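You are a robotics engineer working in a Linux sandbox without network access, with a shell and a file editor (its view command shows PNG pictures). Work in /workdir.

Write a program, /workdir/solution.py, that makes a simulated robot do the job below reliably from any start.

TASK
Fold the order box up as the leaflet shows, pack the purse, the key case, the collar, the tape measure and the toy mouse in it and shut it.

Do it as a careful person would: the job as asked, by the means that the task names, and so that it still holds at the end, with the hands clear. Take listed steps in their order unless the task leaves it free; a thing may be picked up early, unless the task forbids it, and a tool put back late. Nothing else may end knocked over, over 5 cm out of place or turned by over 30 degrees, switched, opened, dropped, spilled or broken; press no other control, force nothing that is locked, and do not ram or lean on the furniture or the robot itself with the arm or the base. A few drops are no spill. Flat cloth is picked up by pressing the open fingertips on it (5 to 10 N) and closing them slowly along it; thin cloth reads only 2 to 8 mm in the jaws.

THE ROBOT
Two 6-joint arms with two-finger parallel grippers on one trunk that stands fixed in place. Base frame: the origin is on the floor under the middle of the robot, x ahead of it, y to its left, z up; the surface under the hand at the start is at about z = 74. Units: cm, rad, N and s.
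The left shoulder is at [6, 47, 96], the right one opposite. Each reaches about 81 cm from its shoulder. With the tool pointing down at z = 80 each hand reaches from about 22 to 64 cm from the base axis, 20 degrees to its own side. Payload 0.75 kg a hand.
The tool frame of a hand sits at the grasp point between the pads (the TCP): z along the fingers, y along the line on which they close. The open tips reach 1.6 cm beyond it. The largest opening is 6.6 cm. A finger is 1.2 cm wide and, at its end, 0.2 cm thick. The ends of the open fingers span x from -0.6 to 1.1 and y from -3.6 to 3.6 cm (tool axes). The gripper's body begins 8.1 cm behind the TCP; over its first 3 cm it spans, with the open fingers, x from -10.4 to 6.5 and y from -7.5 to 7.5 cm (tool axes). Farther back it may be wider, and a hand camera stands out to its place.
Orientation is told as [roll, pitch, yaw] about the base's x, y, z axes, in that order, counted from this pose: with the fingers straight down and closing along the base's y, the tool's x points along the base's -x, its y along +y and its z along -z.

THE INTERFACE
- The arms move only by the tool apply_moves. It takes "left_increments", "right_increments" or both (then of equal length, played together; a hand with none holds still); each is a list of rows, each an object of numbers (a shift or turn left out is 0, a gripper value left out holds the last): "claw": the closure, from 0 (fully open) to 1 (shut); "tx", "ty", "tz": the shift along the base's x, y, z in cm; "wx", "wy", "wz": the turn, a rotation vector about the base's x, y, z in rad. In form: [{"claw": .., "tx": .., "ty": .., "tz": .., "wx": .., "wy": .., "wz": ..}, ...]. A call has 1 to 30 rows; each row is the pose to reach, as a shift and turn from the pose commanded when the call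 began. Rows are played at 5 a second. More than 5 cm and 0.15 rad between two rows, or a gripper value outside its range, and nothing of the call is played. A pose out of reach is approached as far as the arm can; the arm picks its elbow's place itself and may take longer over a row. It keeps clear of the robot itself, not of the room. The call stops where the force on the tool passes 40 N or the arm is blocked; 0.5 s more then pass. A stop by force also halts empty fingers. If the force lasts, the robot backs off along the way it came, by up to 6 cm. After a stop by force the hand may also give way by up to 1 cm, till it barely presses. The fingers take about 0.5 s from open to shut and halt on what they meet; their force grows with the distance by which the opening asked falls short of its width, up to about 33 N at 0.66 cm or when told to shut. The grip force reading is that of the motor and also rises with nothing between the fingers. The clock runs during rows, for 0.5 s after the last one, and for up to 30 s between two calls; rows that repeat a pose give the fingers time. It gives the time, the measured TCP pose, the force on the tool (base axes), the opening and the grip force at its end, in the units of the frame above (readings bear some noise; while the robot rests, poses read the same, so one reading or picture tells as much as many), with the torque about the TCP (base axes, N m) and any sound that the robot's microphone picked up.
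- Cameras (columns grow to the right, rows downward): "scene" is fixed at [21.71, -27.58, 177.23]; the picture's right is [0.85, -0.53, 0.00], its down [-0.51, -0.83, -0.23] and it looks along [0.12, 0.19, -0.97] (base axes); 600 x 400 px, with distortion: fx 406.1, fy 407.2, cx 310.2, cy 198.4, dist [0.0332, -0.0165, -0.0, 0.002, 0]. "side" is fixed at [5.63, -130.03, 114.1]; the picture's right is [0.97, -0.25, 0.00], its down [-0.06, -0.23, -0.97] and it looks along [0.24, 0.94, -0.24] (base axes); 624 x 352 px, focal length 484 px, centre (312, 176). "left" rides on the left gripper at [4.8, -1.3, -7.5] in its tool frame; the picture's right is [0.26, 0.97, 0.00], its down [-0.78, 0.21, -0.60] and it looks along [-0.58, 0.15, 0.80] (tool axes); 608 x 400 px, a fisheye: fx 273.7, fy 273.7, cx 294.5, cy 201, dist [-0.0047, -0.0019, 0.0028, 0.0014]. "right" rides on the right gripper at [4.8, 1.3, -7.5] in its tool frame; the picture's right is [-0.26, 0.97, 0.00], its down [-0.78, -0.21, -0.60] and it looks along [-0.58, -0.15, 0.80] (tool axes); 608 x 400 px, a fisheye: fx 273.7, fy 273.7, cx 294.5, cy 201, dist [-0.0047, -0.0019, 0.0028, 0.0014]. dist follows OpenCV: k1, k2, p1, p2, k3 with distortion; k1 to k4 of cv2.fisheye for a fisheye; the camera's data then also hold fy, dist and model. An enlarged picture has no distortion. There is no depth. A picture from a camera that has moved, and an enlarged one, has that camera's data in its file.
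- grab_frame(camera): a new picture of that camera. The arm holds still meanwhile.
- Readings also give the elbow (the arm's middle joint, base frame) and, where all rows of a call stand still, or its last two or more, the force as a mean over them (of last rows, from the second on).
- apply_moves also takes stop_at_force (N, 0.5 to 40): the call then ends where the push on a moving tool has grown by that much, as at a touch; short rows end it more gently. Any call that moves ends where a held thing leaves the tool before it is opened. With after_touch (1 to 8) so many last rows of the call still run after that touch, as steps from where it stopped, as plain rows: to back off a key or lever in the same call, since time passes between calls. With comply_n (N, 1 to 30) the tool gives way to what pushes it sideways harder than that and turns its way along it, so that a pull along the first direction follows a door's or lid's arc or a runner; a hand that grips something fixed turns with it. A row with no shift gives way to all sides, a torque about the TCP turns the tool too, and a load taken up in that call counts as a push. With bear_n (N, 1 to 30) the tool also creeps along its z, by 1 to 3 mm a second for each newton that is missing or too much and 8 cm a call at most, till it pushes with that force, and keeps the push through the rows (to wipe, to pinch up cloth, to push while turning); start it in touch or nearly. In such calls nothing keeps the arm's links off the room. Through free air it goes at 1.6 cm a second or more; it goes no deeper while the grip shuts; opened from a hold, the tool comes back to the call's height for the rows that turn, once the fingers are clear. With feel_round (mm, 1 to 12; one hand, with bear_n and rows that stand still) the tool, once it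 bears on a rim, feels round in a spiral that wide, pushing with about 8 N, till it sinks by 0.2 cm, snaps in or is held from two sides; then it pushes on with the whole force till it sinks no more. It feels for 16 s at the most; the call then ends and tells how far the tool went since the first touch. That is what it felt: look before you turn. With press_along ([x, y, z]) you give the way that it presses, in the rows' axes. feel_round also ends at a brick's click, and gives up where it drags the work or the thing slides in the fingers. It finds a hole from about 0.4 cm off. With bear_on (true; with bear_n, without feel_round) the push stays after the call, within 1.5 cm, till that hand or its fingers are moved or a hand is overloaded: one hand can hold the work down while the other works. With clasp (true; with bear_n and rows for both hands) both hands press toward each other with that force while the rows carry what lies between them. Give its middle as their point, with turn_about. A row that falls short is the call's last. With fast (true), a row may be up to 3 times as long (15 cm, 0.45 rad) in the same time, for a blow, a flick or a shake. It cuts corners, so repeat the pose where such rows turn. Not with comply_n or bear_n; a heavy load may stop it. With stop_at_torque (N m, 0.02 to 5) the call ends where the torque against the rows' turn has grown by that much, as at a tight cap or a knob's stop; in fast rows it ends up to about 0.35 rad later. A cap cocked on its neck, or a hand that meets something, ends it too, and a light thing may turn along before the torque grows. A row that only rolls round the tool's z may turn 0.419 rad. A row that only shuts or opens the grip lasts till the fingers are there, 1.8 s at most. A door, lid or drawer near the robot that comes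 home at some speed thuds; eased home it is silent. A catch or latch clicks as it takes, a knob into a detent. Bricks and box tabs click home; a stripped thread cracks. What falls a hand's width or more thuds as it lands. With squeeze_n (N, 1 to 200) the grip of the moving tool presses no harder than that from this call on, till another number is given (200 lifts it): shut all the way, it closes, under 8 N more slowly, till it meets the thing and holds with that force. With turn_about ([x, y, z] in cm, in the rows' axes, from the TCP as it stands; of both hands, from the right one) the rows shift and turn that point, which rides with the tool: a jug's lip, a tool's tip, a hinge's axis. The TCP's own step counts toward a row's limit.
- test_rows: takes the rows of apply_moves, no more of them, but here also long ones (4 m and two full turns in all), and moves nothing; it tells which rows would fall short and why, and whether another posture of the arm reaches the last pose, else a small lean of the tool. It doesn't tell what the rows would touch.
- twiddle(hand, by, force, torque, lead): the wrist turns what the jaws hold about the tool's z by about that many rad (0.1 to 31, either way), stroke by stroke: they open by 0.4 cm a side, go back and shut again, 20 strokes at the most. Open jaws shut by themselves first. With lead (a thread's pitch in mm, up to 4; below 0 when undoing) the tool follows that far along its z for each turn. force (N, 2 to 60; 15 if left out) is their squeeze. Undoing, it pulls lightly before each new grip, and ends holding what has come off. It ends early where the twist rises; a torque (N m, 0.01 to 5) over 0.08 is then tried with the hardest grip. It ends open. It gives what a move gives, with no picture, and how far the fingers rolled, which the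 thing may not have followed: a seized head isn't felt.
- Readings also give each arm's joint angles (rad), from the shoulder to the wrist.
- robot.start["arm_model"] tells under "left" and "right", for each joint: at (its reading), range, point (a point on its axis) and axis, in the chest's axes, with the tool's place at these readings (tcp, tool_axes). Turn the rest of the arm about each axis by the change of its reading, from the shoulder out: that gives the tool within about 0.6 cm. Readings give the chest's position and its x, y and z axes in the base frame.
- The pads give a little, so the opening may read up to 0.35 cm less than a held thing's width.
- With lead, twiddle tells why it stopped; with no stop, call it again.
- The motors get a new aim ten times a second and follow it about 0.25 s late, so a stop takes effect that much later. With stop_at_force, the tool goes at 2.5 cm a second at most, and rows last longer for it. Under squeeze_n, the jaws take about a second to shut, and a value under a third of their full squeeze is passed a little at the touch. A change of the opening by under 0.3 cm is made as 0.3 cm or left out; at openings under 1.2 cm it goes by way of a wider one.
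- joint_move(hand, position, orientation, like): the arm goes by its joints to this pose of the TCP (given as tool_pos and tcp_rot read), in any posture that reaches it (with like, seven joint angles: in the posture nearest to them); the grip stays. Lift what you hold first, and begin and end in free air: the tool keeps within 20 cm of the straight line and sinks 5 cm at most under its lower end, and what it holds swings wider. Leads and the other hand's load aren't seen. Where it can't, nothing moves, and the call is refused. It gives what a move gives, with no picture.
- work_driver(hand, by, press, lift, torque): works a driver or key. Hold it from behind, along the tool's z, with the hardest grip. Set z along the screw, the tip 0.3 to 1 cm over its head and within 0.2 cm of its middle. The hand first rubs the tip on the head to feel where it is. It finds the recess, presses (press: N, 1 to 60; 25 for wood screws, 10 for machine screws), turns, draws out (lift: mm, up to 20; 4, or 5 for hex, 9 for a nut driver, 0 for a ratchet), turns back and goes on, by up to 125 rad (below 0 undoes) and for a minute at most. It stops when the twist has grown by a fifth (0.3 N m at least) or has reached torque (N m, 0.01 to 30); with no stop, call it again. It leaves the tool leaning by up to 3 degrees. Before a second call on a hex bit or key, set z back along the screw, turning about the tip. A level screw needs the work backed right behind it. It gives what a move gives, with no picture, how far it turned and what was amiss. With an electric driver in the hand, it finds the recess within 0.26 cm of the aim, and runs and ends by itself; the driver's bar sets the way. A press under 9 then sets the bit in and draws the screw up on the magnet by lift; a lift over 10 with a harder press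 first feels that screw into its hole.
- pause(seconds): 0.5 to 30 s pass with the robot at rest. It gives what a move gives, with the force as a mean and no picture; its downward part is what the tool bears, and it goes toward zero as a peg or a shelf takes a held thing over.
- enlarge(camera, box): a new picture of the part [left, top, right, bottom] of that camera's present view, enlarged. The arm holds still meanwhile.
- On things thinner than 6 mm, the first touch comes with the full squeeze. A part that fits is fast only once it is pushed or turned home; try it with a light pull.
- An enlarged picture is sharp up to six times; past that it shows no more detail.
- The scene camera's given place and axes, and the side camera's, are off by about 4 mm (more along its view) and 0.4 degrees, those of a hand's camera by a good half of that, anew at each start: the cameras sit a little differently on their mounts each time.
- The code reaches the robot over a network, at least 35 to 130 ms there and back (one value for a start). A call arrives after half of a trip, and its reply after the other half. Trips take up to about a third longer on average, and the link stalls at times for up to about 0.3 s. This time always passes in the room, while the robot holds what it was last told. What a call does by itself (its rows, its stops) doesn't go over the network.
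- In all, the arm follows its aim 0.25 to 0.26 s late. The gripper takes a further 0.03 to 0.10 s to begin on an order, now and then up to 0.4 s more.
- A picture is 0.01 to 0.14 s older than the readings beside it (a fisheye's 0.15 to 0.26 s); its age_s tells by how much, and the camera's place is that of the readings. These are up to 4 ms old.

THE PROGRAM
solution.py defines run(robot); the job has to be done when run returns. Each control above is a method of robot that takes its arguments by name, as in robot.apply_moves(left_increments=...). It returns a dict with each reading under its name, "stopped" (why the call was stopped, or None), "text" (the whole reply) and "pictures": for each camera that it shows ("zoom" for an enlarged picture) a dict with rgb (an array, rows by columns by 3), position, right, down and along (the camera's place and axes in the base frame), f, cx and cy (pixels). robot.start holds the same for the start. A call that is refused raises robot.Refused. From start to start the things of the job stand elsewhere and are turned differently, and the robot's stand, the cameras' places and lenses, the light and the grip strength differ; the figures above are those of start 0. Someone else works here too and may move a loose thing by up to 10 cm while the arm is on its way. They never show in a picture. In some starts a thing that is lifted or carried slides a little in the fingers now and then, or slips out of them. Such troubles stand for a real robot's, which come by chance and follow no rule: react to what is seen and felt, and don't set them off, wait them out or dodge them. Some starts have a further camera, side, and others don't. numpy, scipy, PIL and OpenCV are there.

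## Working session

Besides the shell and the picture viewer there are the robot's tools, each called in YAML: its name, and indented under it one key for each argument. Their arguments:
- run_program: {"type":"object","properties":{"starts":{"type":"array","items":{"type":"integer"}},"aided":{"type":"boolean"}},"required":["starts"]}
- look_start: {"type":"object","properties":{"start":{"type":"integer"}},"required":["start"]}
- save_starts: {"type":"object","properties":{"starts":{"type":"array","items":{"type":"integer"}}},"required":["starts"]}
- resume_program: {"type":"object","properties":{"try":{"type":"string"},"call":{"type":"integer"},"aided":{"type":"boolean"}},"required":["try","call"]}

Start 0 reads:
time: 0.0
left_tool_pos: [39.84, 24.65, 97.48]
left_tcp_rot: [0.005, 0.009, 0.0]
left_ft_force: [0.1, -0.5, -0.6]
left_torque: [0.04, 0.01, 0.0]
left_grip_width: 6.6
left_grip_force: 0.1
left_joint angles: [0.583, 0.19, 0.0, 1.611, 0.0, 1.349, 0.581]
left_elbow: [15.6, 40.58, 124.3]
right_tool_pos: [27.61, -9.01, 107.07]
right_tcp_rot: [-0.011, 0.004, 0.002]
right_ft_force: [-0.3, -0.9, -0.6]
right_torque: [0.03, -0.01, 0.0]
right_grip_width: 6.6
right_grip_force: 0.1
right_joint angles: [1.054, 0.286, 0.0, 1.152, 0.0, 1.714, 1.052]
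right_elbow: [13.0, -34.7, 123.11]
chest position: [0.01, -0.01, 96.0]
chest axes: [[1.0, -0.0002, 0.0], [0.0002, 1.0, 0.0], [0.0, 0.0, 1.0]]
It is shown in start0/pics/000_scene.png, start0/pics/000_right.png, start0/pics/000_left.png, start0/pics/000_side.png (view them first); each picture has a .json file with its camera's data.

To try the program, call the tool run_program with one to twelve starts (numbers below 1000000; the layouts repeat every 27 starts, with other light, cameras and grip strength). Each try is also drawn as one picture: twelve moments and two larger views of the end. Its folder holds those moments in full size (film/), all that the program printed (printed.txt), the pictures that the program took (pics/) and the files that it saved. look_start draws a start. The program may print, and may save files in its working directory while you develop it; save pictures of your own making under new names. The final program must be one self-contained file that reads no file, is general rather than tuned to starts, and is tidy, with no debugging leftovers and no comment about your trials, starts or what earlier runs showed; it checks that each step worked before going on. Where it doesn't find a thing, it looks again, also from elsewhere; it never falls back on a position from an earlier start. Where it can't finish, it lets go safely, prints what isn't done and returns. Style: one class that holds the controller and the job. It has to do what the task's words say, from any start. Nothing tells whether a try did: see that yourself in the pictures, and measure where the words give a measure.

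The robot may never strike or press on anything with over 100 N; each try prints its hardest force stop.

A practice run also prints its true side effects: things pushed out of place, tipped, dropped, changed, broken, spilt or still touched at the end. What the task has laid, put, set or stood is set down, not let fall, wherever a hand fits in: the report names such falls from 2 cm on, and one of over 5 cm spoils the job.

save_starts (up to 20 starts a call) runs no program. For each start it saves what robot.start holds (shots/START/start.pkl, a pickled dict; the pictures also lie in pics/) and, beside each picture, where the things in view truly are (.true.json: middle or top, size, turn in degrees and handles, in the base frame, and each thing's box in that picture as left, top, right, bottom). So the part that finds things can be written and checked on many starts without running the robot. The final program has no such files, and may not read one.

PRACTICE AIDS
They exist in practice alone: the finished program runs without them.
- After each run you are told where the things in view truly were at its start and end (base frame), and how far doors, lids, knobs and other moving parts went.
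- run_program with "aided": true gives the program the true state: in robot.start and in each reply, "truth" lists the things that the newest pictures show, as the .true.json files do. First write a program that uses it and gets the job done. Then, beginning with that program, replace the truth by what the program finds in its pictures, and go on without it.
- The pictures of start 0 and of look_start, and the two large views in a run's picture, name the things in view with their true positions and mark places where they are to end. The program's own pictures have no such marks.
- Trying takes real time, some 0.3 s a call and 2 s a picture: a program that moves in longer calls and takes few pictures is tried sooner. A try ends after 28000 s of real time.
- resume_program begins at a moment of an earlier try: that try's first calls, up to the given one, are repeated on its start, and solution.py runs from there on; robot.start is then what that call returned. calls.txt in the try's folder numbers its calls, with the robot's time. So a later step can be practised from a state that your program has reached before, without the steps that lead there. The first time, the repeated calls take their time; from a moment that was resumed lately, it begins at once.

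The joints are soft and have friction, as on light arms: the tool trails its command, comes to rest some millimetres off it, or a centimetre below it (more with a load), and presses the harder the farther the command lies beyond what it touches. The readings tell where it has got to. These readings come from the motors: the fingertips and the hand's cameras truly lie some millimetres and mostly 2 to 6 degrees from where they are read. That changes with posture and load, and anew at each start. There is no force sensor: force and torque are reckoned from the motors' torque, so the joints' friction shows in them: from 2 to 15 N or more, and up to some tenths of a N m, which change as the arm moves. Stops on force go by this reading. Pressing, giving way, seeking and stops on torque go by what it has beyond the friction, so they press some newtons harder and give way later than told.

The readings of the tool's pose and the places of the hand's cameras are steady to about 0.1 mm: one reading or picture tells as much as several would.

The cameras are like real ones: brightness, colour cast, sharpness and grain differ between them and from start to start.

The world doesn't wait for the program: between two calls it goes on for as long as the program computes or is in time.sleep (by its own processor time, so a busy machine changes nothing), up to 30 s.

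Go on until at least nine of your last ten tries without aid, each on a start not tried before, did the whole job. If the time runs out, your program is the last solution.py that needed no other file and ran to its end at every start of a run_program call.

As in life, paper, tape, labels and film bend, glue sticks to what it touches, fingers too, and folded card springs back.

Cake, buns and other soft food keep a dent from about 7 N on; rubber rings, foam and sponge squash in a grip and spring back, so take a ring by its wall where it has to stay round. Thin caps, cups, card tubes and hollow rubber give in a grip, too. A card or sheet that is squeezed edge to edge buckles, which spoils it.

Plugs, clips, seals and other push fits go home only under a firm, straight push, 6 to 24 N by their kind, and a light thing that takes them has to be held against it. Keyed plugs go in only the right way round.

```bash
cd /workdir; ls -laR . | head -60; for f in start0/pics/*.json; do echo $f; cat $f; echo; done; nproc; free -g; python3 -c "import numpy, scipy, cv2, PIL; print(numpy.__version__, scipy.__version__, cv2.__version__, PIL.__version__)"; python3 --version; pip list 2>/dev/null
```

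```text
.:
total 16
drwxr-xr-x  4 agent agent 4096 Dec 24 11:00 .
drwxr-xr-x 22 root  root  4096 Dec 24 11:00 ..
drwxr-xr-x  2 agent agent 4096 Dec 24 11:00 pics
drwxr-xr-x  3 agent agent 4096 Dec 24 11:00 start0

./pics:
total 8
drwxr-xr-x 2 agent agent 4096 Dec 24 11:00 .
drwxr-xr-x 4 agent agent 4096 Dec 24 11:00 ..

./start0:
total 12
drwxr-xr-x 3 agent agent 4096 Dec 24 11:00 .
drwxr-xr-x 4 agent agent 4096 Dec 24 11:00 ..
drwxr-xr-x 2 agent agent 4096 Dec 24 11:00 pics

./start0/pics:
total 1404
drwxr-xr-x 2 agent agent   4096 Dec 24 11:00 .
drwxr-xr-x 3 agent agent   4096 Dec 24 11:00 ..
-rw-r--r-- 1 agent agent    271 Jan  1  1970 000_left.json
-rw-r--r-- 1 agent agent 408612 Jan  1  1970 000_left.png
-rw-r--r-- 1 agent agent    274 Jan  1  1970 000_right.json
-rw-r--r-- 1 agent agent 355789 Jan  1  1970 000_right.png
-rw-r--r-- 1 agent agent    272 Jan  1  1970 000_scene.json
-rw-r--r-- 1 agent agent 340184 Jan  1  1970 000_scene.png
-rw-r--r-- 1 agent agent    195 Jan  1  1970 000_side.json
-rw-r--r-- 1 agent agent 302948 Jan  1  1970 000_side.png
start0/pics/000_left.json
{"position": [35.26, 23.33, 104.98], "right": [-0.255, 0.9669, 0.0062], "down": [0.7806, 0.202, 0.5914], "along": [0.5706, 0.1557, -0.8064], "f": 273.7, "cx": 294.5, "cy": 201.0, "fy": 273.7, "dist": [-0.0047, -0.0019, 0.0028, 0.0014], "model": "fisheye", "age_s": 0.208}
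start0/pics/000_right.json
{"position": [23.02, -7.6, 114.58], "right": [0.2546, 0.9669, -0.0118], "down": [0.7786, -0.1977, 0.5956], "along": [0.5736, -0.1608, -0.8032], "f": 273.7, "cx": 294.5, "cy": 201.0, "fy": 273.7, "dist": [-0.0047, -0.0019, 0.0028, 0.0014], "model": "fisheye", "age_s": 0.204}
start0/pics/000_scene.json
{"position": [21.71, -27.58, 177.23], "right": [0.8503, -0.5263, 0.0], "down": [-0.5125, -0.8281, -0.2272], "along": [0.1196, 0.1932, -0.9738], "f": 406.1, "cx": 310.2, "cy": 198.4, "fy": 407.2, "dist": [0.0332, -0.0165, -0.0, 0.002, 0], "model": "radial", "age_s": 0.031}
start0/pics/000_side.json
{"position": [5.63, -130.03, 114.1], "right": [0.9685, -0.2492, 0.0], "down": [-0.0602, -0.2338, -0.9704], "along": [0.2418, 0.9398, -0.2415], "f": 483.6, "cx": 312.0, "cy": 176.0, "age_s": 0.04}
2
               total        used        free      shared  buff/cache   available
Mem:               3           0           3           0           0           3
Swap:              0           0           0
2.3.5 1.16.1 4.12.0 12.3.0
Python 3.13.15
```

View /workdir/start0/pics/000_scene.png

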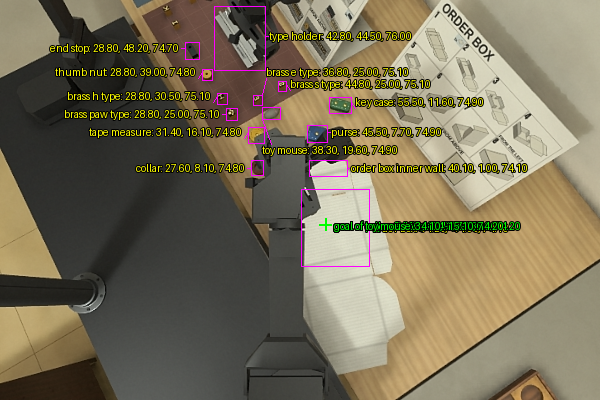

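View /workdir/start0/pics/000_right.png

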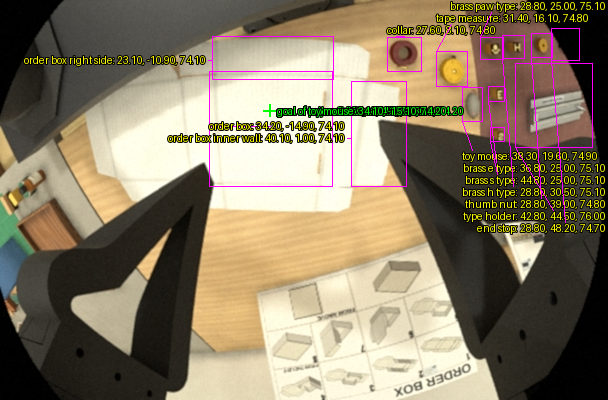

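View /workdir/start0/pics/000_left.png

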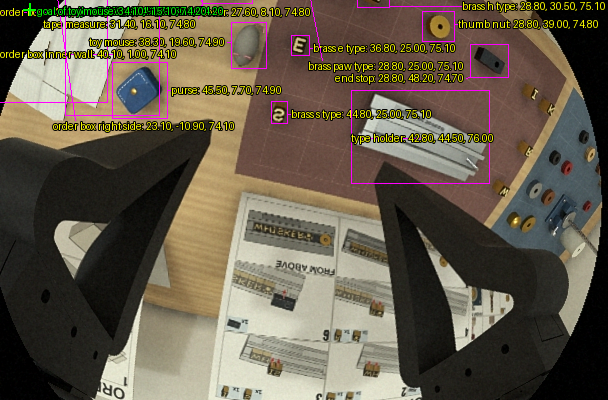

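View /workdir/start0/pics/000_side.png

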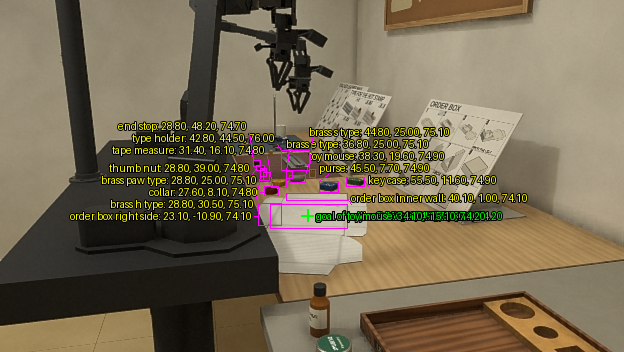

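save_starts:
  starts: [0,1,2,3,4,5,6,7,8,9,10,11,12,13,14,15,16,17,18,19]

```text
shots/0: start.pkl, pics/000_scene.true.json, pics/000_right.true.json, pics/000_left.true.json, pics/000_side.true.json
shots/1: start.pkl, pics/000_scene.true.json, pics/000_right.true.json, pics/000_left.true.json, pics/000_side.true.json
shots/2: start.pkl, pics/000_scene.true.json, pics/000_right.true.json, pics/000_left.true.json, pics/000_side.true.json
shots/3: start.pkl, pics/000_scene.true.json, pics/000_right.true.json, pics/000_left.true.json, pics/000_side.true.json
shots/4: start.pkl, pics/000_scene.true.json, pics/000_right.true.json, pics/000_left.true.json, pics/000_side.true.json
shots/5: start.pkl, pics/000_scene.true.json, pics/000_right.true.json, pics/000_left.true.json, pics/000_side.true.json
shots/6: start.pkl, pics/000_scene.true.json, pics/000_right.true.json, pics/000_left.true.json, pics/000_side.true.json
shots/7: start.pkl, pics/000_scene.true.json, pics/000_right.true.json, pics/000_left.true.json, pics/000_side.true.json
shots/8: start.pkl, pics/000_scene.true.json, pics/000_right.true.json, pics/000_left.true.json, pics/000_side.true.json
shots/9: start.pkl, pics/000_scene.true.json, pics/000_right.true.json, pics/000_left.true.json, pics/000_side.true.json
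shots/10: start.pkl, pics/000_scene.true.json, pics/000_right.true.json, pics/000_left.true.json, pics/000_side.true.json
shots/11: start.pkl, pics/000_scene.true.json, pics/000_right.true.json, pics/000_left.true.json, pics/000_side.true.json
shots/12: start.pkl, pics/000_scene.true.json, pics/000_right.true.json, pics/000_left.true.json, pics/000_side.true.json
shots/13: start.pkl, pics/000_scene.true.json, pics/000_right.true.json, pics/000_left.true.json, pics/000_side.true.json
shots/14: start.pkl, pics/000_scene.true.json, pics/000_right.true.json, pics/000_left.true.json, pics/000_side.true.json
shots/15: start.pkl, pics/000_scene.true.json, pics/000_right.true.json, pics/000_left.true.json, pics/000_side.true.json
shots/16: start.pkl, pics/000_scene.true.json, pics/000_right.true.json, pics/000_left.true.json, pics/000_side.true.json
shots/17: start.pkl, pics/000_scene.true.json, pics/000_right.true.json, pics/000_left.true.json, pics/000_side.true.json
shots/18: start.pkl, pics/000_scene.true.json, pics/000_right.true.json, pics/000_left.true.json, pics/000_side.true.json
shots/19: start.pkl, pics/000_scene.true.json, pics/000_right.true.json, pics/000_left.true.json, pics/000_side.true.json
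```

save_starts:
  starts: [20,21,22,23,24,25,26]

```text
shots/20: start.pkl, pics/000_scene.true.json, pics/000_right.true.json, pics/000_left.true.json, pics/000_side.true.json
shots/21: start.pkl, pics/000_scene.true.json, pics/000_right.true.json, pics/000_left.true.json, pics/000_side.true.json
shots/22: start.pkl, pics/000_scene.true.json, pics/000_right.true.json, pics/000_left.true.json, pics/000_side.true.json
shots/23: start.pkl, pics/000_scene.true.json, pics/000_right.true.json, pics/000_left.true.json, pics/000_side.true.json
shots/24: start.pkl, pics/000_scene.true.json, pics/000_right.true.json, pics/000_left.true.json, pics/000_side.true.json
shots/25: start.pkl, pics/000_scene.true.json, pics/000_right.true.json, pics/000_left.true.json, pics/000_side.true.json
shots/26: start.pkl, pics/000_scene.true.json, pics/000_right.true.json, pics/000_left.true.json, pics/000_side.true.json
```

```bash
cd /workdir; cat shots/0/pics/000_scene.true.json; echo; cat shots/0/pics/000_right.true.json; echo; python3 -c "
import pickle
d=pickle.load(open('shots/0/start.pkl','rb'))
for k,v in d.items():
    if k=='pictures':
        for c,p in v.items(): print(c,{a:(b if a!='rgb' else b.shape) for a,b in p.items()})
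    else: print(k,':',v)
"
```

```text
{"time_s": 0.0, "things": [{"name": "order box", "centre": [34.2, -14.9, 74.1], "size": [18.2, 16.9, 0.2], "yaw": 160.0, "tilt": 0, "foot_top_z": [74.0, 74.2], "box": [301, 189, 369, 266]}, {"name": "purse", "centre": [45.5, 7.7, 74.9], "size": [5.0, 4.2, 1.9], "yaw": -47.0, "tilt": 0, "foot_top_z": [74.0, 75.9], "box": [307, 125, 327, 142]}, {"name": "order box inside", "top": [34.1, -15.1, 74.2], "size": [15.6, 13.6], "yaw": 160.0}, {"name": "key case", "centre": [55.5, 11.6, 74.9], "size": [5.6, 3.0, 1.8], "yaw": 132.0, "tilt": 0, "foot_top_z": [74.0, 75.8], "box": [329, 97, 351, 113]}, {"name": "collar", "centre": [27.6, 8.1, 74.8], "size": [4.2, 4.0, 1.7], "yaw": -20.0, "tilt": 0, "foot_top_z": [74.0, 75.7], "box": [251, 160, 263, 175]}, {"name": "tape measure", "centre": [31.4, 16.1, 74.8], "size": [4.6, 4.1, 1.7], "yaw": 159.0, "tilt": 0, "foot_top_z": [74.0, 75.7], "box": [248, 127, 264, 143]}, {"name": "toy mouse", "centre": [38.3, 19.6, 74.9], "size": [4.7, 2.7, 1.9], "yaw": -2.0, "tilt": 0, "foot_top_z": [74.0, 75.9], "box": [262, 107, 280, 119]}, {"name": "brass e type", "centre": [36.8, 25.0, 75.1], "size": [1.3, 1.8, 2.3], "yaw": -90.0, "tilt": 0, "foot_top_z": [74.0, 76.3], "box": [253, 95, 262, 105]}, {"name": "brass s type", "centre": [44.8, 25.0, 75.1], "size": [1.4, 1.8, 2.3], "yaw": -90.0, "tilt": 0, "foot_top_z": [74.0, 76.3], "box": [278, 81, 286, 91]}, {"name": "brass paw type", "centre": [28.8, 25.0, 75.1], "size": [2.0, 1.8, 2.3], "yaw": -90.0, "tilt": 0, "foot_top_z": [74.0, 76.3], "box": [226, 108, 237, 120]}, {"name": "brass h type", "centre": [28.8, 30.5, 75.1], "size": [1.7, 1.8, 2.3], "yaw": -90.0, "tilt": 0, "foot_top_z": [74.0, 76.3], "box": [217, 93, 227, 104]}, {"name": "thumb nut", "centre": [28.8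, 39.0, 74.8], "size": [2.7, 2.7, 1.6], "yaw": -90.0, "tilt": 0, "foot_top_z": [74.0, 75.6], "box": [202, 69, 212, 80]}, {"name": "type holder", "centre": [42.8, 44.5, 76.0], "size": [19.4, 6.8, 4.0], "yaw": -90.0, "tilt": 0, "foot_top_z": [74.0, 78.0], "box": [214, 6, 265, 70]}, {"name": "order box inner wall", "centre": [40.1, 1.0, 74.1], "handles": [[40.7, 2.8, 74.1]], "moves": "turns", "axis": [0.94, -0.35, 0.0], "pivot": [39.1, -1.5, 74.1], "now": -0.0, "shut_open": [90.0, 0.0], "box": [309, 160, 347, 176]}, {"name": "order box right side", "centre": [23.1, -10.9, 74.1], "moves": "turns", "axis": [0.35, 0.94, 0.0], "pivot": [25.6, -11.8, 74.1], "now": -0.0, "shut_open": [90.0, 0.0]}, {"name": "end stop", "centre": [28.8, 48.2, 74.7], "size": [4.2, 1.8, 1.4], "yaw": -90.0, "tilt": 0, "foot_top_z": [74.0, 75.4], "box": [185, 42, 199, 59]}]}
{"time_s": 0.0, "things": [{"name": "order box", "centre": [34.2, -14.9, 74.1], "size": [18.2, 16.9, 0.2], "yaw": 160.0, "tilt": 0, "foot_top_z": [74.0, 74.2], "box": [209, 71, 332, 186]}, {"name": "purse", "centre": [45.5, 7.7, 74.9], "size": [5.0, 4.2, 1.9], "yaw": -47.0, "tilt": 0, "foot_top_z": [74.0, 75.9]}, {"name": "order box inside", "top": [34.1, -15.1, 74.2], "size": [15.6, 13.6], "yaw": 160.0}, {"name": "key case", "centre": [55.5, 11.6, 74.9], "size": [5.6, 3.0, 1.8], "yaw": 132.0, "tilt": 0, "foot_top_z": [74.0, 75.8]}, {"name": "collar", "centre": [27.6, 8.1, 74.8], "size": [4.2, 4.0, 1.7], "yaw": -20.0, "tilt": 0, "foot_top_z": [74.0, 75.7], "box": [387, 37, 421, 71]}, {"name": "tape measure", "centre": [31.4, 16.1, 74.8], "size": [4.6, 4.1, 1.7], "yaw": 159.0, "tilt": 0, "foot_top_z": [74.0, 75.7], "box": [436, 51, 467, 86]}, {"name": "toy mouse", "centre": [38.3, 19.6, 74.9], "size": [4.7, 2.7, 1.9], "yaw": -2.0, "tilt":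 0, "foot_top_z": [74.0, 75.9], "box": [462, 87, 482, 121]}, {"name": "brass e type", "centre": [36.8, 25.0, 75.1], "size": [1.3, 1.8, 2.3], "yaw": -90.0, "tilt": 0, "foot_top_z": [74.0, 76.3], "box": [488, 86, 504, 101]}, {"name": "brass s type", "centre": [44.8, 25.0, 75.1], "size": [1.4, 1.8, 2.3], "yaw": -90.0, "tilt": 0, "foot_top_z": [74.0, 76.3], "box": [490, 127, 504, 141]}, {"name": "brass paw type", "centre": [28.8, 25.0, 75.1], "size": [2.0, 1.8, 2.3], "yaw": -90.0, "tilt": 0, "foot_top_z": [74.0, 76.3], "box": [480, 37, 503, 59]}, {"name": "brass h type", "centre": [28.8, 30.5, 75.1], "size": [1.7, 1.8, 2.3], "yaw": -90.0, "tilt": 0, "foot_top_z": [74.0, 76.3], "box": [502, 35, 524, 58]}, {"name": "thumb nut", "centre": [28.8, 39.0, 74.8], "size": [2.7, 2.7, 1.6], "yaw": -90.0, "tilt": 0, "foot_top_z": [74.0, 75.6], "box": [531, 33, 552, 57]}, {"name": "type holder", "centre": [42.8, 44.5, 76.0], "size": [19.4, 6.8, 4.0], "yaw": -90.0, "tilt": 0, "foot_top_z": [74.0, 78.0], "box": [515, 63, 592, 147]}, {"name": "order box inner wall", "centre": [40.1, 1.0, 74.1], "handles": [[40.7, 2.8, 74.1]], "moves": "turns", "axis": [0.94, -0.35, 0.0], "pivot": [39.1, -1.5, 74.1], "now": -0.0, "shut_open": [90.0, 0.0], "box": [351, 81, 406, 186]}, {"name": "order box right side", "centre": [23.1, -10.9, 74.1], "moves": "turns", "axis": [0.35, 0.94, 0.0], "pivot": [25.6, -11.8, 74.1], "now": -0.0, "shut_open": [90.0, 0.0], "box": [212, 36, 333, 79]}, {"name": "end stop", "centre": [28.8, 48.2, 74.7], "size": [4.2, 1.8, 1.4], "yaw": -90.0, "tilt": 0, "foot_top_z": [74.0, 75.4], "box": [551, 28, 579, 60]}]}
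stopped : None
text : time: 0.0
left_tool_pos: [39.84, 24.65, 97.48]
left_tcp_rot: [0.005, 0.009, 0.0]
left_ft_force: [0.1, -0.5, -0.6]
left_torque: [0.04, 0.01, 0.0]
left_grip_width: 6.6
left_grip_force: 0.1
left_joint angles: [0.583, 0.19, 0.0, 1.611, 0.0, 1.349, 0.581]
left_elbow: [15.6, 40.58, 124.3]
right_tool_pos: [27.61, -9.01, 107.07]
right_tcp_rot: [-0.011, 0.004, 0.002]
right_ft_force: [-0.3, -0.9, -0.6]
right_torque: [0.03, -0.01, 0.0]
right_grip_width: 6.6
right_grip_force: 0.1
right_joint angles: [1.054, 0.286, 0.0, 1.152, 0.0, 1.714, 1.052]
right_elbow: [13.0, -34.7, 123.11]
chest position: [0.01, -0.01, 96.0]
chest axes: [[1.0, -0.0002, 0.0], [0.0002, 1.0, 0.0], [0.0, 0.0, 1.0]]
time : 0.0
left_tool_pos : [39.84, 24.65, 97.48]
left_tcp_rot : [0.005, 0.009, 0.0]
left_ft_force : [0.1, -0.5, -0.6]
left_torque : [0.04, 0.01, 0.0]
left_grip_width : 6.6
left_grip_force : 0.1
left_joint angles : [0.583, 0.19, 0.0, 1.611, 0.0, 1.349, 0.581]
left_elbow : [15.6, 40.58, 124.3]
right_tool_pos : [27.61, -9.01, 107.07]
right_tcp_rot : [-0.011, 0.004, 0.002]
right_ft_force : [-0.3, -0.9, -0.6]
right_torque : [0.03, -0.01, 0.0]
right_grip_width : 6.6
right_grip_force : 0.1
right_joint angles : [1.054, 0.286, 0.0, 1.152, 0.0, 1.714, 1.052]
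right_elbow : [13.0, -34.7, 123.11]
chest position : [0.01, -0.01, 96.0]
chest axes : [[1.0, -0.0002, 0.0], [0.0002, 1.0, 0.0], [0.0, 0.0, 1.0]]
scene {'position': array([ 21.71, -27.58, 177.23]), 'right': array([ 0.8503, -0.5263,  0.    ]), 'down': array([-0.5125, -0.8281, -0.2272]), 'along': array([ 0.1196,  0.1932, -0.9738]), 'f': 406.1, 'cx': 310.2, 'cy': 198.4, 'fy': 407.2, 'dist': array([ 0.0332, -0.0165, -0.    ,  0.002 ,  0.    ]), 'model': 'radial', 'age_s': 0.031, 'rgb': (400, 600, 3)}
right {'position': array([ 23.02,  -7.6 , 114.58]), 'right': array([ 0.2546,  0.9669, -0.0118]), 'down': array([ 0.7786, -0.1977,  0.5956]), 'along': array([ 0.5736, -0.1608, -0.8032]), 'f': 273.7, 'cx': 294.5, 'cy': 201.0, 'fy': 273.7, 'dist': array([-0.0047, -0.0019,  0.0028,  0.0014]), 'model': 'fisheye', 'age_s': 0.204, 'rgb': (400, 608, 3)}
left {'position': array([ 35.26,  23.33, 104.98]), 'right': array([-0.255 ,  0.9669,  0.0062]), 'down': array([0.7806, 0.202 , 0.5914]), 'along': array([ 0.5706,  0.1557, -0.8064]), 'f': 273.7, 'cx': 294.5, 'cy': 201.0, 'fy': 273.7, 'dist': array([-0.0047, -0.0019,  0.0028,  0.0014]), 'model': 'fisheye', 'age_s': 0.208, 'rgb': (400, 608, 3)}
side {'position': array([   5.63, -130.03,  114.1 ]), 'right': array([ 0.9685, -0.2492,  0.    ]), 'down': array([-0.0602, -0.2338, -0.9704]), 'along': array([ 0.2418,  0.9398, -0.2415]), 'f': 483.6, 'cx': 312.0, 'cy': 176.0, 'age_s': 0.04, 'rgb': (352, 624, 3)}
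arm_model : {'left': {'at': [0.58311, 0.19076, 0.0, 1.61146, 0.0007, 1.34949, 0.58172], 'range': [[-3.05433, 3.05433], [-1.81514, 1.22173], [0.0, 0.0], [0.03491, 3.10669], [-3.05433, 3.05433], [-1.8326, 2.19911], [-3.05433, 3.05433]], 'point': [[6.0, 47.0, -4.81], [6.0, 47.0, 0.0], [6.0, 47.0, 0.0], [15.63, 40.65, 28.33], [31.88, 29.93, 23.74], [40.0, 24.57, 21.44], [39.91, 24.62, 10.97]], 'axis': [[0.0, 0.0, -1.0], [0.5506, 0.8348, 0.0], [0.0, 0.0, 0.0], [0.5506, 0.8348, 0.0], [-0.8125, 0.5359, 0.2294], [0.5505, 0.8348, -0.0006], [0.0089, -0.0051, 0.9999]], 'slides': [False, False, False, False, False, False, False], 'tcp': [39.84, 24.67, 1.47], 'tool_axes': [[-1.0, 0.0003, 0.0081], [0.0004, 1.0, 0.0051], [-0.0081, 0.0051, -1.0]]}, 'right': {'at': [1.054, 0.28693, 0.0, 1.15192, -0.0007, 1.71426, 1.05174], 'range': [[-3.05433, 3.05433], [-1.81514, 1.22173], [0.0, 0.0], [0.03491, 3.10669], [-3.05433, 3.05433], [-1.8326, 2.19911], [-3.05433, 3.05433]], 'point': [[6.0, -47.0, -4.8], [6.0, -47.0, 0.0], [6.0, -47.0, 0.0], [13.02, -34.65, 27.09], [22.81, -17.41, 29.72], [27.71, -8.79, 31.03], [27.66, -8.9, 20.56]], 'axis': [[0.0, 0.0, 1.0], [-0.8694, 0.494, 0.0], [0.0, 0.0, 0.0], [-0.8694, 0.494, 0.0], [0.4897, 0.8619, 0.1316], [-0.8694, 0.4941, -0.0007], [-0.0051, -0.0103, -0.9999]], 'slides': [False, False, False, False, False, False, False], 'tcp': [27.61, -9.0, 11.06], 'tool_axes': [[-1.0, -0.0014, 0.0043], [-0.0015, 0.9999, -0.0103], [-0.0043, -0.0103, -0.9999]]}}
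```

```bash
cd /workdir; mkdir -p dev; python3 -c "
import cv2, numpy as np
for g in range(3):
    ims=[cv2.imread(f'shots/{i}/pics/000_scene.png') for i in range(g*9,g*9+9)]
    for i,im in enumerate(ims): cv2.putText(im,str(g*9+i),(5,25),0,0.9,(0,0,255),2)
    cv2.imwrite(f'dev/m{g}.png',np.vstack([np.hstack(ims[r*3:r*3+3]) for r in range(3)]))
"
```

```text
(no output)
```

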